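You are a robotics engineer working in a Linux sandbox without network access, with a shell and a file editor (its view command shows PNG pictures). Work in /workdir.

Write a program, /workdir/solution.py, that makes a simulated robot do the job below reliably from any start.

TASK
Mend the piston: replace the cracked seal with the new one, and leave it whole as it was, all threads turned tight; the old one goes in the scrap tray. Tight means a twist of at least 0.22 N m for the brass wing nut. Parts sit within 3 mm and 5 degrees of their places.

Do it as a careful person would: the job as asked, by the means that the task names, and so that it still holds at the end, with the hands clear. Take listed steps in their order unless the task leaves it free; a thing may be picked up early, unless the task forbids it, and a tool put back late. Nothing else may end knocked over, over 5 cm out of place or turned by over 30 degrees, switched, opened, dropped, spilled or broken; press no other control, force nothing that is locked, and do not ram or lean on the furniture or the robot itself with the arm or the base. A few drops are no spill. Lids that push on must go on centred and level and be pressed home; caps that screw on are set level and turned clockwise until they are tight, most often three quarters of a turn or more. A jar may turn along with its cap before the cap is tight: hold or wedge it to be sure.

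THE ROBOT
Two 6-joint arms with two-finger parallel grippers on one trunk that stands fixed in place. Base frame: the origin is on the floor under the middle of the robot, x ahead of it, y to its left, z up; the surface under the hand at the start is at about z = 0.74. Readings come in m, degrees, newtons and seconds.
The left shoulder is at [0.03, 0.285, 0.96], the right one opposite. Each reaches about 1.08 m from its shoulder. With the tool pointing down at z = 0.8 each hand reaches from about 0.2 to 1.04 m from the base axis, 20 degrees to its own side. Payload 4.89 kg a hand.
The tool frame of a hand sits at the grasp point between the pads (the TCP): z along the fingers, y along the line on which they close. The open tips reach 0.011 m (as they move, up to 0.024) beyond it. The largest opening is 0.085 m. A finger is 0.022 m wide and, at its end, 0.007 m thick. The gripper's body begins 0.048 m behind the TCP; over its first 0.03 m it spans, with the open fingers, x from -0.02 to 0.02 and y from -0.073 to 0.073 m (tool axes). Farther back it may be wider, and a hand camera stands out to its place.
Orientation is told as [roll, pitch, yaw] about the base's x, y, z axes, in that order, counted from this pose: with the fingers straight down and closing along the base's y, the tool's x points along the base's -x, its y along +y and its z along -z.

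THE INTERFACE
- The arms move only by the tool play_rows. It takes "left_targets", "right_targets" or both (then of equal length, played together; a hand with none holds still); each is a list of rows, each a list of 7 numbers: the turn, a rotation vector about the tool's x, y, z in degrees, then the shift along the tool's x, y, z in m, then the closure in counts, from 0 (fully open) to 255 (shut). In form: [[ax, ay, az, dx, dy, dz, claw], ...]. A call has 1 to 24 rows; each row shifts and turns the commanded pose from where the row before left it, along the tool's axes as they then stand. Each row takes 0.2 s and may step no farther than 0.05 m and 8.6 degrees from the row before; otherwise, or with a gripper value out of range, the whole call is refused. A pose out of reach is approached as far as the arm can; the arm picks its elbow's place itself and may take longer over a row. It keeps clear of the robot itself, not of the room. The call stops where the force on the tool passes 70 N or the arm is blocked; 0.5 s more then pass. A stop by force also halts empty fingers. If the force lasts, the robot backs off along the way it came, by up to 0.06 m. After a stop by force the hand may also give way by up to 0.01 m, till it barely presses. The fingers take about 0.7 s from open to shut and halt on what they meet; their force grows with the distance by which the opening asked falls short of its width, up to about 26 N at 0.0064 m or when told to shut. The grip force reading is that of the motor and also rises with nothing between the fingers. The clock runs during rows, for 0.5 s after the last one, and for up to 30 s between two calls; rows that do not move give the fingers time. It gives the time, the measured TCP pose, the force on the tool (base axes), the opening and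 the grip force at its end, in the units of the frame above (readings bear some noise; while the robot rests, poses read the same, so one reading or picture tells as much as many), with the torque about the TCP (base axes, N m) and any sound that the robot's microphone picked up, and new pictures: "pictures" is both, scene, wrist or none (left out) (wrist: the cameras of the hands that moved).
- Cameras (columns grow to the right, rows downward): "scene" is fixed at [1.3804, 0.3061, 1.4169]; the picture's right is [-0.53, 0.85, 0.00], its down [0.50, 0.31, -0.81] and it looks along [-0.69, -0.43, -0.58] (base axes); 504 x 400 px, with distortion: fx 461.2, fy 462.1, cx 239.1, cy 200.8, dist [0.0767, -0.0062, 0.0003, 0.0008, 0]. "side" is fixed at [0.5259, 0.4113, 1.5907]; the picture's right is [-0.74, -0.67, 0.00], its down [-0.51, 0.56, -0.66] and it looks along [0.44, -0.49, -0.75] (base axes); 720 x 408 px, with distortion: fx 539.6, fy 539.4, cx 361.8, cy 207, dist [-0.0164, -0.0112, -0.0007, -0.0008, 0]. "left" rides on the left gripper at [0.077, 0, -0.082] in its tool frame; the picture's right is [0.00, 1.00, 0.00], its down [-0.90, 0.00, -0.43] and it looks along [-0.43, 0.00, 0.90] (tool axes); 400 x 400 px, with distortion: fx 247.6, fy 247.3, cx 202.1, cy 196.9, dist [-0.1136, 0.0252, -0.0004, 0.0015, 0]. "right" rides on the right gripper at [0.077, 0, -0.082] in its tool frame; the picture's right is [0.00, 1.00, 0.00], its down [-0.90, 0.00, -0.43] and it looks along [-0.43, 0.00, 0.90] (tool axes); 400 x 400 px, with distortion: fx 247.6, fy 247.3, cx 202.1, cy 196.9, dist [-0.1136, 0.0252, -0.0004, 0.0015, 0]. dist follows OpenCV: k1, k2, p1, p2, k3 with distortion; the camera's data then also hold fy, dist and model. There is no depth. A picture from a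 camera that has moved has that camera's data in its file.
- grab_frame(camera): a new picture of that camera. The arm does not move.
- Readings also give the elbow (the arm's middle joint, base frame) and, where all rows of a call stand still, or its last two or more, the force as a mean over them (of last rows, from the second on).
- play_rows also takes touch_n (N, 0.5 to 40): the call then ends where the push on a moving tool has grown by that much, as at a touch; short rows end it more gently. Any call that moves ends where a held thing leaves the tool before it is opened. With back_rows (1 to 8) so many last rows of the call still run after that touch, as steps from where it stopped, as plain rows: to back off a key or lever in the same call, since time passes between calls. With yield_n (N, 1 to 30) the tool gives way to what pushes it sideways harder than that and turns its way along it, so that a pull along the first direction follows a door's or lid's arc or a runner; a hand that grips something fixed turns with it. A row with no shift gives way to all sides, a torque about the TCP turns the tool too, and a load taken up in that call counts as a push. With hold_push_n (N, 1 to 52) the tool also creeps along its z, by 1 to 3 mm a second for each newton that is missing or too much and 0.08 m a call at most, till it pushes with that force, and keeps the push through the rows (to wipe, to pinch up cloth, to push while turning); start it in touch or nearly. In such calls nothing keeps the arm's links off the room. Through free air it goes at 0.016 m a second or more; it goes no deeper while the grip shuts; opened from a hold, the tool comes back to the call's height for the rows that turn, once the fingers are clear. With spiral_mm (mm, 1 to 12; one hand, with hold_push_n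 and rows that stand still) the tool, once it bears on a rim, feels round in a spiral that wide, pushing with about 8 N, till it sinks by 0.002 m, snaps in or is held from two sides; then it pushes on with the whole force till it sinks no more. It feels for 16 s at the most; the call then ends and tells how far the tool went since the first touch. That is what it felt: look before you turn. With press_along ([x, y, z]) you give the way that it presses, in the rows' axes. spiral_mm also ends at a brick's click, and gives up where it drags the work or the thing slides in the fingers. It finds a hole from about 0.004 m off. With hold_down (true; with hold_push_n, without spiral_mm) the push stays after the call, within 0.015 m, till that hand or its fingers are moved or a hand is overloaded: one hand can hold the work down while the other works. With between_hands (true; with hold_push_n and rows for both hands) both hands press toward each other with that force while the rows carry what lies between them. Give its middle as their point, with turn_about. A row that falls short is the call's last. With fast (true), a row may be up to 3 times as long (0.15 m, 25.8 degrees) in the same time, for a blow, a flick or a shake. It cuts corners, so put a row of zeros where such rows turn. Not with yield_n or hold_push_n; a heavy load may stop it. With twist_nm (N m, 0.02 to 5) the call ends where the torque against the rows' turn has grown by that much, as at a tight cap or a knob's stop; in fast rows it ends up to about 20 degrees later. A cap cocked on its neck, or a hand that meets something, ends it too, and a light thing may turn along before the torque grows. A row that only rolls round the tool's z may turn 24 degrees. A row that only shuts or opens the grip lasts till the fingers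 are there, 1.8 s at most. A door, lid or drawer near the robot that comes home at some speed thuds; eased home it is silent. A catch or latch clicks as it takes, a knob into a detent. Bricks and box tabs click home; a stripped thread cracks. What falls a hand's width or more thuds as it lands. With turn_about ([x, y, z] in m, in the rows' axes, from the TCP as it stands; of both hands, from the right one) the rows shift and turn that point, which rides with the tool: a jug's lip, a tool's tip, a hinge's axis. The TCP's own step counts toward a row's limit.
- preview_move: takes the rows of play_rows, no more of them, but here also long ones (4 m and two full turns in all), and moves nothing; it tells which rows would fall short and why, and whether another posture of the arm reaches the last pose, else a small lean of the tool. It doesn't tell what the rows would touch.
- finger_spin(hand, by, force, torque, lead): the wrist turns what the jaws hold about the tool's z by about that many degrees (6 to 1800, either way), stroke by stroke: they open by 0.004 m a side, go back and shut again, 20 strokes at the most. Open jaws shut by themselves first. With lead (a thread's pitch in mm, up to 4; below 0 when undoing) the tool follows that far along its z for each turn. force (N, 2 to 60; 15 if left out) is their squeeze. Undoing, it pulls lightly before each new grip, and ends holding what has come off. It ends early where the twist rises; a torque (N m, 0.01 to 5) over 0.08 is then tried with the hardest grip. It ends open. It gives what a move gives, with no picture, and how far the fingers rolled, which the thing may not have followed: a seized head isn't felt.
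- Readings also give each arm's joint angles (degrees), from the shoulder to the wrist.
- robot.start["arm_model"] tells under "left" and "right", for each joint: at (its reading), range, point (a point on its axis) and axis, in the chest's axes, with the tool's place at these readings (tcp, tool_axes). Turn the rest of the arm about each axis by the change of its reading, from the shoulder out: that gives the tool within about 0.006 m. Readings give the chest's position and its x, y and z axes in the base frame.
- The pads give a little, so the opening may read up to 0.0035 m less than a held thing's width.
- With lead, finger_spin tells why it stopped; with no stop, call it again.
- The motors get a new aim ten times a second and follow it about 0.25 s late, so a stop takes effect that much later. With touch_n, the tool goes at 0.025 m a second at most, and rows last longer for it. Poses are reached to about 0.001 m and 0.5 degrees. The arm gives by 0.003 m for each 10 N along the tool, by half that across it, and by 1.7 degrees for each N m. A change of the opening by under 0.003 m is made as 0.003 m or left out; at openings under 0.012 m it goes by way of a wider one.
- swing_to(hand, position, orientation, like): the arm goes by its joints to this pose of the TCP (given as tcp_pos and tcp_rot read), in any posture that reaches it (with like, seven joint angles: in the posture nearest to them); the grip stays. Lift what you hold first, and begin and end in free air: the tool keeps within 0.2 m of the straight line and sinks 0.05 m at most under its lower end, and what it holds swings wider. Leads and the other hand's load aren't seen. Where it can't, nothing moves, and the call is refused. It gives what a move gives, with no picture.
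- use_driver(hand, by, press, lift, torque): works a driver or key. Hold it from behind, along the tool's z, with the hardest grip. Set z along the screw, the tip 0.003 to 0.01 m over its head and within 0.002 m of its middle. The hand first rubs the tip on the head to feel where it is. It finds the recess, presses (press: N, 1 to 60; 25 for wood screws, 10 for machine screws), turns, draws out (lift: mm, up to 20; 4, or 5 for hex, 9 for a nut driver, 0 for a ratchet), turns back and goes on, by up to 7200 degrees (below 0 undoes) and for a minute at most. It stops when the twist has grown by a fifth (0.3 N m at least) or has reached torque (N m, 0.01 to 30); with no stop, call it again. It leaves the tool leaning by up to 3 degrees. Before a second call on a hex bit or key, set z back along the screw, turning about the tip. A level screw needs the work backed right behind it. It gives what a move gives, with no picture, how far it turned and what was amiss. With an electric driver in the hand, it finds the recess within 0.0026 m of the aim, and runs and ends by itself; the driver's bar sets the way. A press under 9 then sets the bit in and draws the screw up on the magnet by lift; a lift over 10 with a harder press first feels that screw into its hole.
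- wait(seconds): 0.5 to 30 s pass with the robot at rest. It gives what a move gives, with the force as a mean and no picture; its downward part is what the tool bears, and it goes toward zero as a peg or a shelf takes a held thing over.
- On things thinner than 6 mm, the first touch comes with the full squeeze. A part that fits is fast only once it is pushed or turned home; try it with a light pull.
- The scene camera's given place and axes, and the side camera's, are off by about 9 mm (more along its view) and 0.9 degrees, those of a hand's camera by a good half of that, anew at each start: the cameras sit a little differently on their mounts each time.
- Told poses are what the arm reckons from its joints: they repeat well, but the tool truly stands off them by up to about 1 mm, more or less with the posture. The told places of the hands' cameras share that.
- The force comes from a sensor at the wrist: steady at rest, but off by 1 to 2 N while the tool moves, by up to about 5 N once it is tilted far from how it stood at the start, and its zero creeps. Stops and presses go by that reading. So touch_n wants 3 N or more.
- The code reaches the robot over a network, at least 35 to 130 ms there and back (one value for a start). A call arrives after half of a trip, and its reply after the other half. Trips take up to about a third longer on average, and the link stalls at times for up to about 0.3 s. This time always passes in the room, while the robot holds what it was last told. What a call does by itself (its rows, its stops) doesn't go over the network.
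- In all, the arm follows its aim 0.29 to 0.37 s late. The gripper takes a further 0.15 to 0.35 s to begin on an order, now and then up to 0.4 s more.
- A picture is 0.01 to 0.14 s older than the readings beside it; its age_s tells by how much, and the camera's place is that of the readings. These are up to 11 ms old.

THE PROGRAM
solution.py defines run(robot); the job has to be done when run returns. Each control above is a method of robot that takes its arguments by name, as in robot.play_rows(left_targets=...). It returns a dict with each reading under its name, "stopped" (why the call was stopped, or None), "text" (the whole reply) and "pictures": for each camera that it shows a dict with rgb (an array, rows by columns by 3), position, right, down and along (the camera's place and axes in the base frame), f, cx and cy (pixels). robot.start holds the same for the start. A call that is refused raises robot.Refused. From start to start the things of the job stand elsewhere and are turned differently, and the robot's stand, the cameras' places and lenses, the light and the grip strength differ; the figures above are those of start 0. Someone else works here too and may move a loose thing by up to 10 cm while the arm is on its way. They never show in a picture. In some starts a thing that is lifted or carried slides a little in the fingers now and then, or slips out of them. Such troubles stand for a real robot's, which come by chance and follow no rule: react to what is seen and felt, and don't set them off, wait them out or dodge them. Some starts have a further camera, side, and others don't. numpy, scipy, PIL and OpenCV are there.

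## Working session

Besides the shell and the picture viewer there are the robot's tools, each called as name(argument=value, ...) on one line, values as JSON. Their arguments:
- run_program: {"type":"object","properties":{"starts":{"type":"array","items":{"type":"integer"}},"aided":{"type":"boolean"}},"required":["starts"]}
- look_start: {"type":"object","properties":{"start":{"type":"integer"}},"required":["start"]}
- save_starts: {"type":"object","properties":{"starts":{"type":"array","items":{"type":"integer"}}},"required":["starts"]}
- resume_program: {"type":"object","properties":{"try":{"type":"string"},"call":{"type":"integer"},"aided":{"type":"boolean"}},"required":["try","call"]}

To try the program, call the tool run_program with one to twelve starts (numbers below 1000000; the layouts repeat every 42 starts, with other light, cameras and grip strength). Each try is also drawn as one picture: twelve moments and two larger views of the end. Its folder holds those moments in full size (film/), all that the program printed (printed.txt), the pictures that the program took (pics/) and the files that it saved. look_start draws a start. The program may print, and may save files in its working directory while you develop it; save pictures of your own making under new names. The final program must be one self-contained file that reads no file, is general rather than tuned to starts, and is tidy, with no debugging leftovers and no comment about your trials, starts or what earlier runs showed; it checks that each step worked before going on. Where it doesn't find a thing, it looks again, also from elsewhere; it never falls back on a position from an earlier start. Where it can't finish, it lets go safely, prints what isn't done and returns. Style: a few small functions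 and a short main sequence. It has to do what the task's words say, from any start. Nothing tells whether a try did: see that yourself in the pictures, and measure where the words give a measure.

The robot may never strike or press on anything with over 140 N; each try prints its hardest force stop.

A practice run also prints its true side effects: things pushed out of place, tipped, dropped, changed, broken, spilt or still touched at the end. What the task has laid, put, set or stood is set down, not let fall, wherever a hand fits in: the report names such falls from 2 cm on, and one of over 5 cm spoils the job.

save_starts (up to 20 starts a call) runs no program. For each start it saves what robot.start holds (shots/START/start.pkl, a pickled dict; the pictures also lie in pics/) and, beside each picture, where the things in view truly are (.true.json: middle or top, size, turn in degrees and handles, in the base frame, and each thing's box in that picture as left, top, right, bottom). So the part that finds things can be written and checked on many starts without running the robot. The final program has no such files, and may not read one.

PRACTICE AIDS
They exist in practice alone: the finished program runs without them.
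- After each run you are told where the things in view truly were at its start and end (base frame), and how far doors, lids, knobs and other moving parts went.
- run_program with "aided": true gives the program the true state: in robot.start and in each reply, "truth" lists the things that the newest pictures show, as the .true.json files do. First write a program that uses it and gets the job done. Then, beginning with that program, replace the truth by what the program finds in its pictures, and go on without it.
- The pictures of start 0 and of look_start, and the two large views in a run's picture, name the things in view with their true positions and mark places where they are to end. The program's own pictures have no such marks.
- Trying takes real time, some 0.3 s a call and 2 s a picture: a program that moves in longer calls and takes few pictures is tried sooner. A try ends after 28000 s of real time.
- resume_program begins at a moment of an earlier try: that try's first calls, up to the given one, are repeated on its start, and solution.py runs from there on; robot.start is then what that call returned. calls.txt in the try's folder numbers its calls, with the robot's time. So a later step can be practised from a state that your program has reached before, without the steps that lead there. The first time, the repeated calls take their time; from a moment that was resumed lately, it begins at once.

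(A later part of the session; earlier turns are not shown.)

```bash
cd /workdir && ls && ls dev runs && cat dev/base.py && cat dev/e7.py
```

```text
dev
mont.py
pics
runs
shots
solution.py
start0
tools_list.py
v
dev:
base.py
cal0.py
e1.py
e2.py
e3.py
e4.py
e5.py
e6.py
e7.py
m2.npy
ov.py

runs:
004_start2
005_start2
006_start2
007_start2
008_start10
008_start13
008_start4
008_start6
009_start4
010_start1
010_start11
010_start13
010_start15
010_start19
010_start2
010_start22
010_start26
010_start28
010_start38
010_start7
010_start9
import numpy as np, cv2, pickle, json, time
from scipy.spatial.transform import Rotation as Rot
R0 = np.diag([-1., 1., -1.])
def rot_of(rpy): return Rot.from_euler('xyz', rpy, degrees=True).as_matrix() @ R0
def rpy_of(R): return Rot.from_matrix(R @ R0).as_euler('xyz', degrees=True)
def rv(v): return Rot.from_rotvec(np.radians(v)).as_matrix()
class Hand:
    def __init__(s, robot, side, claw=0):
        s.robot, s.side, s.claw = robot, side, claw
        s.take(robot.start); s.sync()
    def sync(s): s.cp, s.cR = s.p.copy(), s.R.copy()
    def take(s, r):
        s.r = r
        s.p = np.array(r[s.side + '_tcp_pos'], float); s.R = rot_of(r[s.side + '_tcp_rot'])
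        s.F = np.array(r[s.side + '_ft_force'], float); s.M = np.array(r[s.side + '_moment'], float)
        s.w = r[s.side + '_gripper_width']; s.q = r[s.side + '_joint angles']
        return r
    def say(s, tag=''):
        extra = [l for l in s.r['text'].split('\n') if not l.startswith(('left', 'right', 'chest', 'time_s'))]
        print(f"{tag:10s} t={s.r['time_s']:.1f} p={np.round(s.p,4)} e={np.round((s.p-s.cp)*1000,1)} rpy={np.round(rpy_of(s.R),1)} F={s.F} M={s.M} w={s.w} ff={s.r[s.side+'_finger_force']} q7={s.q[6]} stop={s.r['stopped']} {extra or ''}")
    def rows(s, rows, **kw):
        r = s.take(s.robot.play_rows(**{s.side + '_targets': [[float(v) for v in r] for r in rows]}, **kw))
        for x in rows:
            s.cp = s.cp + s.cR @ np.array(x[3:6]); s.cR = s.cR @ rv(x[:3])
        if r['stopped'] or 'hold_push_n' in kw or 'yield_n' in kw: s.sync()
        return r
    def plan(s, p, R, step=0.04, turn=8., n=None):
        w = Rot.from_matrix(s.cR.T @ R).as_rotvec(degrees=True); d = np.array(p) - s.cp
        n = n or max(1, int(np.ceil(max(np.linalg.norm(d) / step, np.linalg.norm(w) / turn))))
        return [[*(w / n), *((s.cR @ rv(w * k / n)).T @ d / n), s.claw] for k in range(n)]
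    def move(s, p, R=None, step=0.04, turn=8., still=0, **kw):
        R = s.cR if R is None else R
        rows = s.plan(p, R, step, turn) + [[0] * 6 + [s.claw]] * still
        for k in range(0, len(rows), 24):
            r = s.rows(rows[k:k + 24], **kw)
            if r['stopped']: break
        return r
    def by(s, d, **kw): return s.move(s.cp + np.array(d), **kw)
    def roll(s, deg, dz=0., per=22.5, **kw):
        n = int(np.ceil(abs(deg) / per))
        return s.rows([[0, 0, deg / n, 0, 0, dz / n, s.claw]] * n, **kw)
    def still(s, n=3, **kw): return s.rows([[0] * 6 + [s.claw]] * n, **kw)
    def grip(s, claw, **kw):
        s.claw = claw
        return s.rows([[0] * 6 + [claw]], **kw)
    def snap(s, name, cam=None):
        r = s.robot.grab_frame(camera=cam or s.side)
        pic = r['pictures'][cam or s.side]
        pickle.dump(dict(pic=pic, p=s.p, R=s.R, w=s.w, truth=r.get('truth'), side=s.side), open(name + '.pkl', 'wb'))
        cv2.imwrite(name + '.png', pic['rgb'][:, :, ::-1])
        return r
def down(yaw, pitch=0., roll=0.):
    return rv([0, 0, yaw]) @ rv([0, pitch, 0]) @ rv([roll, 0, 0]) @ R0
def truth(r, name):
    t = r.get('truth') or []
    for x in t:
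        if x['name'] == name: return x
def rel(h, name, tag):
    r = h.snap(tag); t = truth(r, name)
    if t: print('   ', tag, 't=%.1f' % h.r['time_s'], 'in hand', np.round(h.R.T @ (np.array(t['centre']) - h.p) * 1000, 1), 'tilt', t['tilt'], 'yaw', t['yaw'], 'at', t['centre'], 'w', h.w, 'e', np.round((h.p-h.cp)*1000,1), (h.r['stopped'] or '')[:60])
    return t
def aim(target, yaw, tilt, back):
    R = down(yaw, tilt); return np.array(target) - R @ [0.0, 0, back], R
def run(robot):
    c = np.array(truth(robot.start, 'brass wing nut')['centre'][:2])
    L, Rr = Hand(robot, 'left'), Hand(robot, 'right')
    Rr.move([0.38, -0.45, 1.15], down(0))
    L.move([0.76, 0.0, 1.07], down(0), still=1); L.snap('over')
    h = L
    if np.linalg.norm(c - [0.06, 0.42]) > 0.875:
        L.move([0.38, 0.45, 1.15]); h = Rr
        h.move([c[0] - 0.03, c[1], 1.07], down(0), still=1); h.snap('over2')
    b = [*c, 0.753]
    for k, (yaw, tilt, back) in enumerate([(0, 20, 0.18), (90, 10, 0.18), (-90, 20, 0.17), (-90, -20, 0.16), (-90, 0, 0.16), (0, 0, 0.17)]):
        p, R = aim(b, yaw, tilt, back)
        if k == 0: p[0] -= 0.03
        if k == 2: h.move([*c, 0.94], down(0))
        h.move(p, R, still=1); h.say('cal'); h.snap('cal%d' % k)
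    for trial in range(2):
        t = truth(h.snap('far%d' % trial), 'new seal') or truth(robot.start, 'new seal'); print('seal', t['centre'], t['tilt'])
        if t['tilt'] > 5: break
        xy = np.array(t['centre'][:2]); h.claw = 0
        h.move([*h.cp[:2], 0.92]); h.move([*xy, 0.92], down(0)); h.move([*xy, 0.81], still=1)
        t = truth(h.snap('near%d' % trial), 'new seal'); print('seal', t['centre'])
        xy = np.array(t['centre'][:2]); h.move([*xy, 0.81]); h.move([*xy, 0.762], step=0.02, still=2); h.say('at')
        for k in range(2):
            h.sync(); h.move([*xy, 0.762], still=1); h.say('fix')
        h.grip(255); rel(h, 'new seal', 'g%d' % trial)
        if h.w < 0.03: continue
        for k, p in enumerate([[*xy, 0.89], [*c, 0.91], [c[0] - 0.15, c[1] + 0.05, 0.91], None, [c[0] - 0.15, c[1] + 0.05, 0.8], [*xy, 0.8]][:6 if trial == 0 else 3]):
            if p is None: h.take(robot.wait(seconds=4))
            else: h.move(p, step=0.03)
            rel(h, 'new seal', 'c%d_%d' % (trial, k))
            if h.w < 0.03 or h.r['stopped']: h.still(); rel(h, 'new seal', 'lost%d' % trial); break
        else:
            h.move([*xy, h.cp[2]]); h.move([*xy, 0.77]); h.by([0, 0, -0.012], step=0.003, touch_n=4); h.say('down')
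        h.grip(0); h.move([*h.cp[:2], 0.92])
```

```bash
cd /workdir && for s in 1 2 7 9 13 38; do echo "== $s"; cat runs/010_start$s/printed.txt | cut -c1-260 | head -40; done
```

```text
== 1
cal        t=6.1 p=[ 0.7775 -0.0208  1.0155] e=[-34.1  39.2  93.4] rpy=[-0.2  7.  -0. ] F=[ 0.  -0.2  0.1] M=[ 0.05 -0.01 -0.02] w=0.0851 ff=0.0 q7=21.4 stop=None 
cal        t=9.7 p=[0.7449 0.0105 1.0161] e=[-35.1  39.2  85.8] rpy=[-13.   10.1  87.9] F=[ 0.  -0.4  0.3] M=[0.05 0.01 0.01] w=0.0851 ff=0.0 q7=109.4 stop=None 
cal        t=16.5 p=[ 0.7483 -0.0787  0.9998] e=[-31.7  39.4  87.1] rpy=[ 13.7  19.5 -85.6] F=[-0.3 -0.3  0.6] M=[-0.02  0.02  0.01] w=0.0851 ff=0.2 q7=-54.4 stop=None 
cal        t=18.8 p=[0.7511 0.034  0.9904] e=[-28.9  39.3  87. ] rpy=[ 13.6 -19.7 -94.9] F=[ 0.5 -0.2  0.4] M=[ 0.06  0.06 -0.03] w=0.0851 ff=0.0 q7=-75.6 stop=None 
cal        t=20.6 p=[ 0.7486 -0.0209  0.9997] e=[-31.4  39.1  86.7] rpy=[ 12.9  -0.1 -90.3] F=[-0.1  0.1  0.7] M=[-0.01  0.03  0.  ] w=0.0851 ff=0.1 q7=-66.1 stop=None 
cal        t=24.1 p=[ 0.7469 -0.0206  1.0089] e=[-33.1  39.4  85.9] rpy=[ -0.2 -12.9  -0.2] F=[-0.1  0.2  0.1] M=[-0.03  0.    0.  ] w=0.0851 ff=0.1 q7=24.0 stop=None 
seal [0.612, -0.125, 0.749] 0
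seal [0.612, -0.125, 0.749]
at         t=31.8 p=[ 0.6185 -0.086   0.8148] e=[ 6.5 39.  52.8] rpy=[ -0.2 -12.9  -0.3] F=[-0.6 -0.2  0.9] M=[ 0.02 -0.04  0.03] w=0.0851 ff=0.1 q7=33.2 stop=None 
fix        t=33.2 p=[ 0.6124 -0.1244  0.762 ] e=[0.4 0.6 0. ] rpy=[ -0.2 -12.8  -0.3] F=[0.  0.2 0.4] M=[-0.05  0.03  0.  ] w=0.0851 ff=0.1 q7=36.0 stop=None 
fix        t=34.4 p=[ 0.6119 -0.1257  0.7619] e=[-0.1 -0.7 -0.1] rpy=[ -0.2 -12.9  -0.3] F=[-0.1  0.   0.6] M=[ 0.    0.04 -0.01] w=0.0851 ff=0.1 q7=36.1 stop=None 
    g0 t=36.6 in hand [ 2.7 -0.4 12.8] tilt 0 yaw -13.0 at [0.612, -0.126, 0.749] w 0.0533 e [-0.2 -0.6  0.1] 
    c0_0 t=38.6 in hand [ 2.6  0.4 12.7] tilt 0 yaw -13.0 at [0.612, -0.125, 0.877] w 0.0533 e [-0.3 -0.4  0. ] 
    c0_1 t=40.9 in hand [ 1.8  0.8 12.7] tilt 0 yaw -13.0 at [0.78, -0.059, 0.898] w 0.0533 e [-1.1  0.3  0.8] 
    c0_2 t=43.1 in hand [ 2.  -0.3 12.4] tilt 0 yaw -13.0 at [0.63, -0.011, 0.898] w 0.0533 e [-0.8 -0.7  0.5] 
    c0_3 t=47.9 in hand [ 2.3 -0.2 13.1] tilt 0 yaw -13.0 at [0.63, -0.011, 0.897] w 0.0533 e [-0.7 -0.8  0.3] 
    c0_4 t=49.6 in hand [ 2.3  0.4 13.4] tilt 0 yaw -13.0 at [0.63, -0.01, 0.787] w 0.0533 e [-0.8 -0.4  0.6] 
    c0_5 t=51.4 in hand [ 2.9 -0.2 12.9] tilt 0 yaw -13.0 at [0.612, -0.126, 0.787] w 0.0533 e [ 0.  -0.8  0.2] 
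down       t=55.4 p=[ 0.6121 -0.1259  0.7621] e=[0. 0. 0.] rpy=[ -0.1 -12.8  -0.3] F=[-0.1 -0.4  1.7] M=[0.02 0.01 0.01] w=0.0533 ff=25.7 q7=36.1 stop=stopped in row 5 (left hand): the force on the tool changed by as much as was asked; the commanded pose now l
seal [0.613, -0.126, 0.749] 0
seal [0.613, -0.126, 0.749]
at         t=65.5 p=[ 0.6132 -0.126   0.7618] e=[ 0.2  0.  -0.2] rpy=[-0.1  0.   0.1] F=[-0.3 -0.2  0.7] M=[ 0.02 -0.05  0.01] w=0.0851 ff=0.0 q7=34.8 stop=None 
fix        t=66.7 p=[ 0.6131 -0.126   0.7619] e=[ 0.1  0.  -0.1] rpy=[-0.1  0.   0.1] F=[-0.5 -0.2  0.8] M=[ 0.03 -0.07  0.01] w=0.0851 ff=0.0 q7=34.8 stop=None 
fix        t=67.9 p=[ 0.6131 -0.126   0.7619] e=[ 0.1  0.  -0.1] rpy=[-0.1  0.   0.1] F=[ 0.  -0.2  0.3] M=[0.03 0.   0.  ] w=0.0851 ff=0.1 q7=34.8 stop=None 
    g1 t=70.2 in hand [ 0.1  0.  12.9] tilt 0 yaw -13.0 at [0.613, -0.126, 0.749] w 0.0533 e [ 0.1  0.  -0.1] 
    c1_0 t=72.1 in hand [ 0.4 -0.4 13.1] tilt 1 yaw -13.0 at [0.612, -0.126, 0.877] w 0.0533 e [-0.6  0.4  0.1] 
    c1_1 t=74.4 in hand [ 0.1  0.6 12.6] tilt 1 yaw -13.0 at [0.779, -0.058, 0.898] w 0.0533 e [-0.9  1.4  0.6] 
    c1_2 t=76.8 in hand [-3.   0.6 13.1] tilt 1 yaw -12.0 at [0.632, -0.009, 0.897] w 0.0533 e [-1.1  0.4  0.1] 
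down       t=81.9 p=[ 0.6128 -0.1258  0.7625] e=[0. 0. 0.] rpy=[ 0.  -0.3  0.1] F=[ 0.1 -0.5  1. ] M=[ 0.05 -0.01  0.03] w=0.0533 ff=24.6 q7=34.9 stop=stopped in row 5 (left hand): the force on the tool changed by as much as was asked; the commanded pose now l
== 2
cal        t=5.5 p=[0.7921 0.0274 0.9712] e=[-19.5 -12.6  49.1] rpy=[-0.2 13.  -0.1] F=[ 0.6 -0.3  0.8] M=[ 0.06  0.06 -0.03] w=0.0851 ff=0.1 q7=17.2 stop=None ['the right forearm leant on something, up to 6 N', 'stops so far: 1']
cal        t=8.9 p=[0.7601 0.0589 0.9757] e=[-19.9 -12.4  45.4] rpy=[-7.  10.3 88.5] F=[-0.2  0.  -0.4] M=[-0.02 -0.05  0.01] w=0.0851 ff=0.1 q7=104.7 stop=None ['the right forearm leant on something, up to 7 N', 'stops so far: 1']
cal        t=15.2 p=[ 0.7615 -0.031   0.9587] e=[-18.5 -12.9  46. ] rpy=[  7.3  19.5 -87.8] F=[ 0.1 -0.2  1.1] M=[-0.03  0.05  0.02] w=0.0851 ff=0.0 q7=-59.0 stop=None ['the right forearm leant on something, up to 5 N', 'stops so far: 1']
cal        t=17.3 p=[0.7634 0.0826 0.9486] e=[-16.6 -12.1  45.2] rpy=[  7.3 -20.2 -92.6] F=[-0.9  0.1 -0.7] M=[-0.06 -0.16  0.06] w=0.0851 ff=0.1 q7=-79.7 stop=None ['the right forearm leant on something, up to 13 N', 'stops so far: 1']
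cal        t=18.8 p=[0.7618 0.0273 0.9583] e=[-18.2 -12.7  45.3] rpy=[  7.   -0.2 -90. ] F=[-0.4 -0.1 -0.2] M=[ 0.   -0.05  0.  ] w=0.0851 ff=0.1 q7=-69.8 stop=None ['the right forearm leant on something, up to 6 N', 'stops so far: 1']
cal        t=22.1 p=[0.7618 0.0275 0.9679] e=[-18.2 -12.5  44.9] rpy=[-0.2 -7.   0. ] F=[-0.2  0.1  0.2] M=[-0.02 -0.03  0.01] w=0.0851 ff=0.0 q7=20.2 stop=None ['the right forearm leant on something, up to 6 N', 'stops so far: 1']
seal [0.636, 0.022, 0.749] 0
seal [0.636, 0.022, 0.749]
at         t=28.5 p=[0.6374 0.0084 0.7907] e=[  1.4 -13.6  28.7] rpy=[-0.2 -7.  -0.1] F=[-0.1  0.3 -0.1] M=[-0.07 -0.02  0.  ] w=0.0851 ff=0.0 q7=25.3 stop=None ['the right forearm leant on something, up to 4 N', 'stops so far: 1']
fix        t=29.6 p=[0.6359 0.0227 0.7623] e=[-0.1  0.7  0.3] rpy=[-0.2 -7.  -0.1] F=[-0.2 -0.6  0.5] M=[ 0.09 -0.03  0.03] w=0.0851 ff=0.1 q7=24.3 stop=None ['the right forearm leant on something, up to 6 N', 'stops so far: 1']
fix        t=30.6 p=[0.636  0.0225 0.7624] e=[0.  0.5 0.4] rpy=[-0.2 -7.  -0.1] F=[-0.5 -0.3  0.3] M=[ 0.04 -0.08  0.01] w=0.0851 ff=0.0 q7=24.3 stop=None ['stops so far: 1']
    g0 t=32.7 in hand [ 0.9 -0.1 13.3] tilt 0 yaw -148.0 at [0.636, 0.022, 0.749] w 0.054 e [-0.7  0.2  0.3] 
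    c0_0 t=34.4 in hand [ 0.6 -0.  13.6] tilt 0 yaw -148.0 at [0.637, 0.022, 0.876] w 0.054 e [-0.1  0.1 -0.4] 
    c0_1 t=36.1 in hand [ 1.   0.5 13.5] tilt 0 yaw -148.0 at [0.781, 0.04, 0.896] w 0.054 e [ 0.3 -0.4 -0.5] 
    c0_2 t=38.0 in hand [ 0.   0.1 13.4] tilt 0 yaw -148.0 at [0.632, 0.09, 0.897] w 0.054 e [0.4 0.  0.3] 
    c0_3 t=42.6 in hand [ 0.3  0.3 13.4] tilt 0 yaw -148.0 at [0.632, 0.09, 0.897] w 0.054 e [ 0.7 -0.2  0.3] 
    c0_4 t=44.0 in hand [102.5  25.5  21.1] tilt 70 yaw -66.0 at [0.531, 0.115, 0.767] w 0.0422 e [0. 0. 0.] stopped in row 4 (left hand): the held thing left the tool; 
    lost0 t=45.3 in hand [65.2 35.2 43.7] tilt 0 yaw -75.0 at [0.571, 0.125, 0.749] w 0.0 e [0.2 0.4 0.2] 
seal [0.571, 0.125, 0.749] 0
seal [0.571, 0.125, 0.749]
at         t=54.3 p=[0.5707 0.1245 0.7618] e=[-0.3 -0.5 -0.2] rpy=[-0.1  0.  -0.1] F=[-0.4 -0.3  0.5] M=[ 0.05 -0.05  0.01] w=0.0851 ff=0.2 q7=16.8 stop=None ['the right forearm leant on something, up to 5 N', 'stops so far: 1']
fix        t=55.3 p=[0.5719 0.1252 0.7618] e=[ 0.9  0.2 -0.2] rpy=[-0.1  0.  -0.1] F=[-0.6 -0.4  0.5] M=[ 0.05 -0.09  0.02] w=0.0851 ff=0.2 q7=16.7 stop=None ['the right forearm leant on something, up to 4 N', 'stops so far: 1']
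fix        t=56.4 p=[0.5705 0.1256 0.7619] e=[-0.5  0.6 -0.1] rpy=[-0.1  0.  -0.1] F=[ 0.2 -0.4  0.3] M=[0.04 0.02 0.03] w=0.0851 ff=0.0 q7=16.7 stop=None ['stops so far: 1']
    g1 t=58.4 in hand [-0.4  0.1 13.4] tilt 0 yaw -75.0 at [0.571, 0.126, 0.749] w 0.0536 e [-0.4  0.9  0.4] 
    c1_0 t=60.1 in hand [-0.6 -0.5 13.5] tilt 0 yaw -75.0 at [0.571, 0.125, 0.877] w 0.0536 e [-0.6  0.5  0.5] 
    c1_1 t=62.4 in hand [-0.2 -0.4 13.1] tilt 0 yaw -75.0 at [0.779, 0.04, 0.897] w 0.0536 e [-1.2  0.4  0.1] 
    c1_2 t=64.5 in hand [ 4.2 -0.2 12.2] tilt 0 yaw -78.0 at [0.625, 0.09, 0.898] w 0.0528 e [-0.8  0.2  0.2] 
down       t=68.8 p=[0.5703 0.1258 0.761 ] e=[0. 0. 0.] rpy=[-0.1  0.  -0.1] F=[-0.3 -0.3  0.8] M=[ 0.01 -0.03  0.01] w=0.0528 ff=41.1 q7=16.6 stop=stopped in row 5 (left hand): the force on the tool changed by as much as was asked; the commanded pose now lies
== 7
cal        t=13.9 p=[ 0.8121 -0.1097  0.921 ] e=[ 0.5  0.3 -1.1] rpy=[ 0.  19.9 -0.1] F=[ 0.1 -0.6  0.1] M=[ 0.08  0.01 -0.03] w=0.0853 ff=0.1 q7=11.1 stop=None 
cal        t=17.3 p=[ 0.7808 -0.0781  0.9297] e=[ 0.8  0.6 -0.6] rpy=[ 0.2 10.2 90. ] F=[ 0.1  0.2 -0.5] M=[-0.06  0.03 -0.03] w=0.0853 ff=0.1 q7=-71.1 stop=None 
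cal        t=23.9 p=[ 0.7807 -0.1674  0.912 ] e=[ 0.7  0.7 -0.7] rpy=[ -0.1  19.8 -90. ] F=[-0.4  0.3 -0.4] M=[-0.01 -0.04 -0.01] w=0.0853 ff=0.0 q7=93.0 stop=None 
cal        t=26.2 p=[ 0.7808 -0.0552  0.9018] e=[ 0.8  0.1 -1.6] rpy=[ -0.1 -20.1 -90.2] F=[ 0.2 -0.4 -1.1] M=[-0.02  0.04 -0.03] w=0.0853 ff=0.1 q7=114.3 stop=None 
cal        t=27.9 p=[ 0.7804 -0.1094  0.9124] e=[ 0.4  0.6 -0.6] rpy=[  0.    0.1 -90.2] F=[-0.4  0.1 -0.4] M=[-0.02 -0.04  0.  ] w=0.0853 ff=0.1 q7=103.7 stop=None 
cal        t=31.3 p=[ 0.7809 -0.1095  0.9219] e=[ 0.9  0.5 -1.1] rpy=[ 0.2  0.1 -0.3] F=[-0.1  0.1 -0.7] M=[-0.02  0.    0.  ] w=0.0853 ff=0.0 q7=13.7 stop=None 
seal [0.581, -0.119, 0.749] 0
seal [0.581, -0.119, 0.749]
at         t=38.6 p=[ 0.5841 -0.1172  0.7652] e=[3.1 1.8 3.2] rpy=[ 0.8 -0.3 -0.6] F=[3.5 2.6 8. ] M=[ 0.31 -0.06 -0.14] w=0.0864 ff=2.7 q7=17.5 stop=None 
fix        t=39.8 p=[ 0.5821 -0.1185  0.7639] e=[1.1 0.5 1.9] rpy=[ 1.1 -0.5 -0.8] F=[ 5.9  2.7 12.2] M=[ 0.55 -0.13 -0.26] w=0.0868 ff=2.6 q7=17.5 stop=None 
fix        t=41.0 p=[ 0.5791 -0.1205  0.7584] e=[-1.9 -1.5 -3.6] rpy=[ 0.6 -0.2 -0.5] F=[2.5 0.1 6.7] M=[ 0.28 -0.03 -0.14] w=0.086 ff=0.7 q7=17.4 stop=None 
    g0 t=42.7 in hand [14.7 23.5  6. ] tilt 83 yaw -152.0 at [0.568, -0.095, 0.767] w 0.0 e [ 1.5  0.2 10.3] 
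seal [0.568, -0.095, 0.767] 83
== 9
cal        t=14.1 p=[ 0.811  -0.1598  0.9219] e=[-0.6  0.2 -0.2] rpy=[ 0.2 20.1  0.1] F=[-0.6 -0.1  0.2] M=[ 0.01 -0.06  0.02] w=0.0851 ff=0.0 q7=7.8 stop=None 
cal        t=17.7 p=[ 0.779  -0.1282  0.9299] e=[-1.   0.5 -0.4] rpy=[-0.1 10.  89.9] F=[0.1 0.1 0. ] M=[-0.01  0.01 -0.01] w=0.0851 ff=0.1 q7=-74.5 stop=None 
cal        t=24.5 p=[ 0.7797 -0.218   0.9128] e=[-0.3  0.1  0.1] rpy=[  0.   20.1 -90. ] F=[-0.4  0.6  0.8] M=[-0.1  -0.06  0.  ] w=0.0851 ff=0.1 q7=88.7 stop=None 
cal        t=27.8 p=[ 0.7794 -0.1059  0.903 ] e=[-0.6 -0.6 -0.4] rpy=[  0.1 -20.2 -89.8] F=[ 0.1  0.4 -0.1] M=[-0.04  0.04 -0.03] w=0.0851 ff=0.1 q7=110.5 stop=None 
cal        t=30.5 p=[ 0.7792 -0.1598  0.9117] e=[-0.8  0.2 -1.3] rpy=[  0.1  -0.2 -90. ] F=[-0.4  0.5  0.2] M=[-0.09 -0.06  0.01] w=0.0851 ff=0.1 q7=99.9 stop=None 
cal        t=34.2 p=[ 0.7795 -0.1592  0.9217] e=[-0.5  0.8 -1.3] rpy=[ 0.   0.  -0.3] F=[-0.4  0.5 -0.1] M=[-0.07 -0.04  0.01] w=0.0851 ff=0.1 q7=10.1 stop=None 
seal [0.682, -0.036, 0.749] 0
seal [0.682, -0.036, 0.749]
at         t=41.8 p=[ 0.6815 -0.0357  0.7605] e=[-0.5  0.3 -1.5] rpy=[ 0.   0.  -0.4] F=[0.1 0.4 0.1] M=[-0.06  0.02 -0.01] w=0.0851 ff=0.1 q7=21.5 stop=None 
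fix        t=43.0 p=[ 0.682  -0.0363  0.7623] e=[ 0.  -0.3  0.3] rpy=[ 0.   0.  -0.4] F=[-0.4  0.3  0.3] M=[-0.06 -0.05  0.01] w=0.0851 ff=0.1 q7=21.5 stop=None 
fix        t=44.3 p=[ 0.6819 -0.0362  0.7621] e=[-0.1 -0.2  0.1] rpy=[ 0.   0.  -0.4] F=[-0.2  0.4  0.2] M=[-0.08 -0.02  0.01] w=0.0851 ff=0.0 q7=21.5 stop=None 
    g0 t=46.8 in hand [ 0.   0.1 13.2] tilt 0 yaw 154.0 at [0.682, -0.036, 0.749] w 0.054 e [ 0.  -0.1  0.2] 
    c0_0 t=48.8 in hand [ 0.4 -0.4 13.4] tilt 0 yaw 154.0 at [0.682, -0.036, 0.876] w 0.054 e [ 0.4  0.4 -0.6] 
    c0_1 t=51.0 in hand [-0.  -0.6 13.5] tilt 0 yaw 154.0 at [0.781, -0.16, 0.896] w 0.054 e [ 1.   0.6 -0.5] 
    c0_2 t=53.2 in hand [ 0.4 -0.2 12.7] tilt 0 yaw 154.0 at [0.63, -0.11, 0.897] w 0.054 e [ 0.4  0.2 -0.3] 
    c0_3 t=58.0 in hand [ 0.3 -0.2 12.6] tilt 0 yaw 154.0 at [0.63, -0.11, 0.897] w 0.054 e [ 0.3  0.2 -0.4] 
    c0_4 t=59.8 in hand [-0.1 -0.3 13.2] tilt 0 yaw 154.0 at [0.631, -0.11, 0.787] w 0.054 e [0.9 0.3 0.2] 
    c0_5 t=61.6 in hand [-0.1  0.  13.8] tilt 0 yaw 154.0 at [0.682, -0.036, 0.786] w 0.054 e [-0.1  0.  -0.2] 
down       t=65.7 p=[ 0.6819 -0.0354  0.7622] e=[0. 0. 0.] rpy=[ 0.1  0.  -0.3] F=[0.2 0.4 1.6] M=[-0.04  0.02  0.01] w=0.054 ff=21.5 q7=21.4 stop=stopped in row 5 (right hand): the force on the tool changed by as much as was asked; the commanded pose now lies
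seal [0.682, -0.035, 0.749] 0
seal [0.682, -0.035, 0.749]
at         t=76.6 p=[ 0.6821 -0.0352  0.7617] e=[ 0.1 -0.2 -0.3] rpy=[0.1 0.  0.2] F=[-0.2  0.5  1. ] M=[-0.08 -0.03  0.01] w=0.0848 ff=0.1 q7=20.9 stop=None 
fix        t=77.8 p=[ 0.6821 -0.0352  0.7616] e=[ 0.1 -0.2 -0.4] rpy=[0.1 0.  0.2] F=[-0.1  0.6  0.9] M=[-0.09 -0.01  0.  ] w=0.0848 ff=0.1 q7=20.9 stop=None 
fix        t=79.0 p=[ 0.6818 -0.0346  0.7622] e=[-0.2  0.4  0.2] rpy=[0.1 0.  0.3] F=[0.2 0.3 0.6] M=[-0.04  0.03  0.01] w=0.0848 ff=0.1 q7=21.0 stop=None 
    g1 t=81.4 in hand [-0.1  0.6 13.3] tilt 0 yaw 154.0 at [0.682, -0.034, 0.749] w 0.0535 e [-0.1  0.4  0.3] 
    c1_0 t=83.3 in hand [ 0.2  0.3 13.3] tilt 0 yaw 154.0 at [0.682, -0.034, 0.877] w 0.0535 e [0.2 0.7 0.3] 
    c1_1 t=85.5 in hand [-0.1 -0.5 12.8] tilt 1 yaw 154.0 at [0.78, -0.16, 0.898] w 0.0535 e [-0.1  0.5  0.8] 
    c1_2 t=87.7 in hand [ 0.2  0.5 13.7] tilt 1 yaw 154.0 at [0.63, -0.109, 0.897] w 0.0535 e [0.2 0.6 0.7] 
down       t=92.8 p=[ 0.6823 -0.0352  0.7626] e=[0. 0. 0.] rpy=[-0.3  0.   0.2] F=[0.2 0.5 1.7] M=[-0.03  0.    0.01] w=0.0535 ff=22.4 q7=21.1 stop=stopped in row 5 (right hand): the force on the tool changed by as much as was asked; the commanded pose now lie
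== 13
cal        t=5.4 p=[ 0.7763 -0.0216  1.0186] e=[-35.3  38.4  96.5] rpy=[-0.2  6.7 -0. ] F=[ 0.6 -0.8  0.2] M=[0.1 0.1 0. ] w=0.0852 ff=0.1 q7=21.5 stop=None ['the right forearm leant on something, up to 7 N', 'stops so far: 1']
cal        t=8.8 p=[0.7436 0.0096 1.0187] e=[-36.4  38.3  88.4] rpy=[-13.2  10.2  87.9] F=[ 0.1  0.7 -0.3] M=[-0.09 -0.04 -0.03] w=0.0852 ff=0.1 q7=109.4 stop=None ['the right forearm leant on something, up to 9 N', 'stops so far: 1']
cal        t=15.3 p=[ 0.7478 -0.0795  1.0016] e=[-32.2  38.6  88.9] rpy=[ 13.7  19.1 -85.5] F=[-0.2 -0.2  1.4] M=[-0.09  0.    0.05] w=0.0852 ff=0.1 q7=-54.3 stop=None ['stops so far: 1']
cal        t=17.5 p=[0.7497 0.0333 0.9923] e=[-30.3  38.6  88.9] rpy=[ 14.1 -19.7 -94.9] F=[ 0.6  1.3 -0.6] M=[-0.17  0.   -0.08] w=0.0852 ff=0.0 q7=-75.3 stop=None ['the right forearm leant on something, up to 14 N', 'stops so far: 1']
cal        t=19.1 p=[ 0.7474 -0.0217  1.0022] e=[-32.6  38.3  89.2] rpy=[ 13.2  -0.3 -90.1] F=[-0.6  1.1  0.3] M=[-0.17 -0.1  -0.03] w=0.0852 ff=0.1 q7=-65.7 stop=None ['the right forearm leant on something, up to 12 N', 'stops so far: 1']
cal        t=22.5 p=[ 0.7453 -0.0213  1.011 ] e=[-34.7  38.7  88. ] rpy=[ -0.5 -12.9  -0.1] F=[ 0.1  1.  -0.1] M=[-0.15 -0.03 -0.02] w=0.0852 ff=0.1 q7=24.1 stop=None ['the right forearm leant on something, up to 7 N', 'stops so far: 1']
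seal [0.612, -0.011, 0.749] 0
seal [0.612, -0.011, 0.749]
at         t=29.5 p=[0.6184 0.0271 0.8161] e=[ 6.4 38.1 54.1] rpy=[ -0.2 -13.1  -0.2] F=[-0.5  0.1  0.6] M=[-0.04 -0.07  0.01] w=0.0852 ff=0.0 q7=25.0 stop=None ['the right forearm leant on something, up to 11 N', 'stops so far: 1']
fix        t=30.8 p=[ 0.6115 -0.011   0.7618] e=[-0.5 -0.  -0.2] rpy=[ -0.2 -13.1  -0.2] F=[-0.7  0.7  0.2] M=[-0.11 -0.1  -0.01] w=0.0852 ff=0.0 q7=28.3 stop=None ['the right forearm leant on something, up to 12 N', 'stops so far: 1']
fix        t=31.9 p=[ 0.612  -0.0112  0.762 ] e=[ 0.  -0.2  0. ] rpy=[ -0.2 -13.1  -0.2] F=[-0.1  1.1  0.3] M=[-0.18 -0.03 -0.02] w=0.0852 ff=0.1 q7=28.2 stop=None ['the right forearm leant on something, up to 11 N', 'stops so far: 1']
    g0 t=34.3 in hand [ 2.4  0.2 13.3] tilt 0 yaw -123.0 at [0.613, -0.011, 0.749] w 0.054 e [ 0.3 -0.2  0.5] 
    c0_0 t=36.0 in hand [ 3.4  0.1 13.1] tilt 0 yaw -123.0 at [0.612, -0.011, 0.877] w 0.054 e [ 0.4 -0.1  0.5] 
    c0_1 t=38.0 in hand [ 2.9  0.5 13.2] tilt 0 yaw -123.0 at [0.781, -0.059, 0.897] w 0.054 e [0.9 0.5 0.5] 
    c0_2 t=40.0 in hand [ 2.5  0.2 12.9] tilt 0 yaw -123.0 at [0.631, -0.01, 0.897] w 0.054 e [ 0.5 -0.2  0.1] 
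    c0_3 t=44.7 in hand [ 2.7  0.5 12.7] tilt 0 yaw -123.0 at [0.631, -0.01, 0.897] w 0.054 e [ 0.8 -0.5 -0. ] 
    c0_4 t=46.3 in hand [ 3.4  0.2 13. ] tilt 0 yaw -123.0 at [0.63, -0.01, 0.787] w 0.054 e [ 0.4 -0.2  0.4] 
    c0_5 t=47.3 in hand [ 3.   0.8 13.4] tilt 0 yaw -123.0 at [0.613, -0.011, 0.787] w 0.054 e [ 0.9 -0.8  0.7] 
down       t=51.0 p=[ 0.6133 -0.0113  0.7626] e=[0. 0. 0.] rpy=[ -0.1 -13.   -0.2] F=[ 0.1 -0.2  1.1] M=[-0.05  0.01  0.02] w=0.054 ff=37.6 q7=28.2 stop=stopped in row 5 (left hand): the force on the tool changed by as much as was asked; the commanded pose now
seal [0.613, -0.01, 0.749] 0
seal [0.613, -0.01, 0.749]
at         t=60.3 p=[ 0.6125 -0.0103  0.7617] e=[-0.5 -0.3 -0.3] rpy=[-0.3 -0.1  0.3] F=[-0.2  0.   0.5] M=[-0.02 -0.03  0.01] w=0.0852 ff=0.1 q7=27.2 stop=None ['the right forearm leant on something, up to 11 N', 'stops so far: 1']
fix        t=61.4 p=[ 0.6124 -0.0103  0.7617] e=[-0.6 -0.3 -0.3] rpy=[-0.3 -0.1  0.3] F=[ 0.3 -0.3  0.4] M=[0.02 0.04 0.01] w=0.0852 ff=0.1 q7=27.2 stop=None ['the right forearm leant on something, up to 11 N', 'stops so far: 1']
fix        t=62.5 p=[ 0.6135 -0.0096  0.7616] e=[ 0.5  0.4 -0.4] rpy=[-0.3 -0.1  0.3] F=[ 0.1 -0.4  0.5] M=[0.03 0.   0.01] w=0.0852 ff=0.1 q7=27.1 stop=None ['the right forearm leant on something, up to 11 N', 'stops so far: 1']
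    g1 t=64.6 in hand [ 1.   0.7 12.9] tilt 1 yaw -123.0 at [0.613, -0.009, 0.75] w 0.0536 e [1.  0.3 0.9] 
    c1_0 t=66.4 in hand [ 1.6  0.6 13.8] tilt 1 yaw -123.0 at [0.612, -0.009, 0.876] w 0.0536 e [ 0.6  0.4 -0.2] 
    c1_1 t=68.4 in hand [ 1.3  0.4 13.6] tilt 1 yaw -123.0 at [0.78, -0.06, 0.895] w 0.0536 e [ 1.3 -0.4 -1.4] 
    c1_2 t=70.4 in hand [ 0.6  0.4 13.8] tilt 1 yaw -123.0 at [0.63, -0.009, 0.896] w 0.0536 e [ 0.6  0.6 -0.2] 
down       t=74.7 p=[ 0.6136 -0.0094  0.763 ] e=[0. 0. 0.] rpy=[-0.1 -0.1 -0.1] F=[0.3 0.  1. ] M=[0.   0.   0.03] w=0.0536 ff=37.3 q7=26.7 stop=stopped in row 5 (left hand): the force on the tool changed by as much as was asked; the commanded pose now lies on
== 38
cal        t=6.1 p=[0.7922 0.0263 0.9717] e=[-19.4 -13.7  49.6] rpy=[-0.1 12.8 -0.2] F=[0.6 0.6 0.3] M=[-0.09  0.09  0.02] w=0.0851 ff=0.1 q7=17.3 stop=None ['hardest press of base, trunk or arm so far: 31 N', 'stops so far: 1']
cal        t=9.5 p=[0.7596 0.058  0.9759] e=[-20.4 -13.3  45.6] rpy=[-7.2 10.3 88.7] F=[ 0.9  0.7 -0.8] M=[-0.13  0.12 -0.05] w=0.0851 ff=0.0 q7=105.1 stop=None ['hardest press of base, trunk or arm so far: 31 N', 'stops so far: 1']
cal        t=16.0 p=[ 0.7621 -0.0319  0.9585] e=[-17.9 -13.8  45.8] rpy=[  7.3  20.  -87.6] F=[ 1.4  1.3 -0.4] M=[-0.11  0.21  0.04] w=0.0851 ff=0.1 q7=-58.7 stop=None ['hardest press of base, trunk or arm so far: 31 N', 'stops so far: 1']
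cal        t=18.2 p=[0.763  0.0808 0.9492] e=[-17.  -13.9  45.8] rpy=[  7.4 -20.2 -92.9] F=[ 0.5  0.9 -0.2] M=[-0.16  0.04 -0.09] w=0.0851 ff=0.0 q7=-79.9 stop=None ['hardest press of base, trunk or arm so far: 31 N', 'stops so far: 1']
cal        t=19.7 p=[0.7613 0.0264 0.9587] e=[-18.7 -13.6  45.7] rpy=[  6.9  -0.5 -90.2] F=[ 0.9  0.  -0.4] M=[-0.01  0.13 -0.02] w=0.0851 ff=0.2 q7=-70.0 stop=None ['hardest press of base, trunk or arm so far: 31 N', 'stops so far: 1']
cal        t=23.1 p=[0.7605 0.0264 0.9681] e=[-19.5 -13.6  45.1] rpy=[ 0.  -7.1  0. ] F=[ 1.2  0.5 -0.7] M=[-0.09  0.16 -0.04] w=0.0851 ff=0.0 q7=20.3 stop=None ['hardest press of base, trunk or arm so far: 31 N', 'stops so far: 1']
seal [0.568, 0.027, 0.749] 0
seal [0.568, 0.027, 0.749]
at         t=30.3 p=[0.5695 0.0128 0.7828] e=[  1.5 -14.2  20.8] rpy=[ 0.  -7.1 -0.1] F=[ 1.4  0.9 -0.1] M=[-0.14  0.2  -0.04] w=0.0851 ff=0.0 q7=27.8 stop=None ['hardest press of base, trunk or arm so far: 31 N', 'stops so far: 1']
fix        t=31.4 p=[0.5686 0.0271 0.7617] e=[ 0.6  0.1 -0.3] rpy=[ 0.  -7.1 -0.1] F=[0.3 1.  0. ] M=[-0.16  0.05 -0.02] w=0.0851 ff=0.0 q7=26.6 stop=None ['hardest press of base, trunk or arm so far: 31 N', 'stops so far: 1']
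fix        t=32.5 p=[0.5671 0.0267 0.7619] e=[-0.9 -0.3 -0.1] rpy=[ 0.  -7.1 -0.1] F=[1.  1.2 0.2] M=[-0.19  0.14 -0.03] w=0.0851 ff=0.1 q7=26.7 stop=None ['hardest press of base, trunk or arm so far: 31 N', 'stops so far: 1']
    g0 t=34.6 in hand [ 0.4 -0.  13.9] tilt 0 yaw 54.0 at [0.569, 0.027, 0.749] w 0.0535 e [-0.3  0.1  0.8] 
    c0_0 t=36.4 in hand [ 0.4  0.6 14.1] tilt 0 yaw 54.0 at [0.57, 0.028, 0.876] w 0.0535 e [0.7 0.5 0. ] 
    c0_1 t=38.8 in hand [ 0.2  0.7 15. ] tilt 0 yaw 54.0 at [0.782, 0.041, 0.895] w 0.0535 e [ 0.4  0.4 -0.1] 
    c0_2 t=40.8 in hand [ 0.4  0.  13.9] tilt 0 yaw 54.0 at [0.632, 0.091, 0.896] w 0.0535 e [ 0.7  1.  -0.2] 
    c0_3 t=45.4 in hand [ 0.5  0.3 13.9] tilt 0 yaw 54.0 at [0.632, 0.091, 0.896] w 0.0535 e [ 0.8  0.8 -0.1] 
    c0_4 t=46.9 in hand [ 0.7 -0.4 13.8] tilt 0 yaw 54.0 at [0.631, 0.09, 0.786] w 0.0535 e [-0.   0.4 -0.2] 
    c0_5 t=48.3 in hand [ 0.9  0.6 14.1] tilt 0 yaw 54.0 at [0.569, 0.028, 0.786] w 0.0535 e [0.1 0.5 0.1] 
down       t=51.9 p=[0.568  0.0274 0.7629] e=[0. 0. 0.] rpy=[-0.2 -7.  -0.1] F=[1.  0.4 1. ] M=[-0.09  0.13 -0.02] w=0.0535 ff=22.9 q7=26.5 stop=stopped in row 5 (left hand): the force on the tool changed by as much as was asked; the commanded pose now lies on
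seal [0.569, 0.027, 0.749] 0
seal [0.569, 0.027, 0.749]
at         t=60.9 p=[0.5693 0.0272 0.7622] e=[0.3 0.2 0.2] rpy=[-0.1  0.  -0.1] F=[0.  0.5 0.4] M=[-0.08  0.   -0.02] w=0.0851 ff=0.1 q7=25.5 stop=None ['hardest press of base, trunk or arm so far: 31 N', 'stops so far: 1']
fix        t=62.0 p=[0.5693 0.0272 0.7623] e=[0.3 0.2 0.3] rpy=[-0.1  0.  -0.1] F=[0.1 0.3 0.2] M=[-0.06  0.02 -0.01] w=0.0851 ff=0.0 q7=25.5 stop=None ['hardest press of base, trunk or arm so far: 31 N', 'stops so far: 1']
fix        t=63.1 p=[0.5691 0.0271 0.7613] e=[ 0.1  0.1 -0.7] rpy=[-0.1  0.  -0.1] F=[0.4 0.6 0.1] M=[-0.1   0.07 -0.03] w=0.0851 ff=0.1 q7=25.5 stop=None ['hardest press of base, trunk or arm so far: 31 N', 'stops so far: 1']
    g1 t=65.3 in hand [-0.3  0.3 12.4] tilt 0 yaw 54.0 at [0.569, 0.027, 0.749] w 0.0535 e [-0.3 -0.3 -0.6] 
    c1_0 t=67.0 in hand [ 0.4  0.2 12.7] tilt 0 yaw 54.0 at [0.568, 0.027, 0.877] w 0.0535 e [-0.6 -0.2 -0.3] 
    c1_1 t=69.4 in hand [-0.5 -0.1 12.9] tilt 0 yaw 54.0 at [0.78, 0.04, 0.896] w 0.0535 e [-0.5  0.1 -1.1] 
    c1_2 t=71.4 in hand [-0.1 -0.5 12. ] tilt 0 yaw 54.0 at [0.63, 0.09, 0.897] w 0.0535 e [-0.1  0.5 -1. ] 
down       t=76.0 p=[0.5686 0.0277 0.7611] e=[0. 0. 0.] rpy=[-0.1  0.  -0.1] F=[0.2 0.7 0.9] M=[-0.12 -0.01 -0.05] w=0.0535 ff=23.8 q7=25.5 stop=stopped in row 5 (left hand): the force on the tool changed by as much as was asked; the commanded pose now lies on
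```

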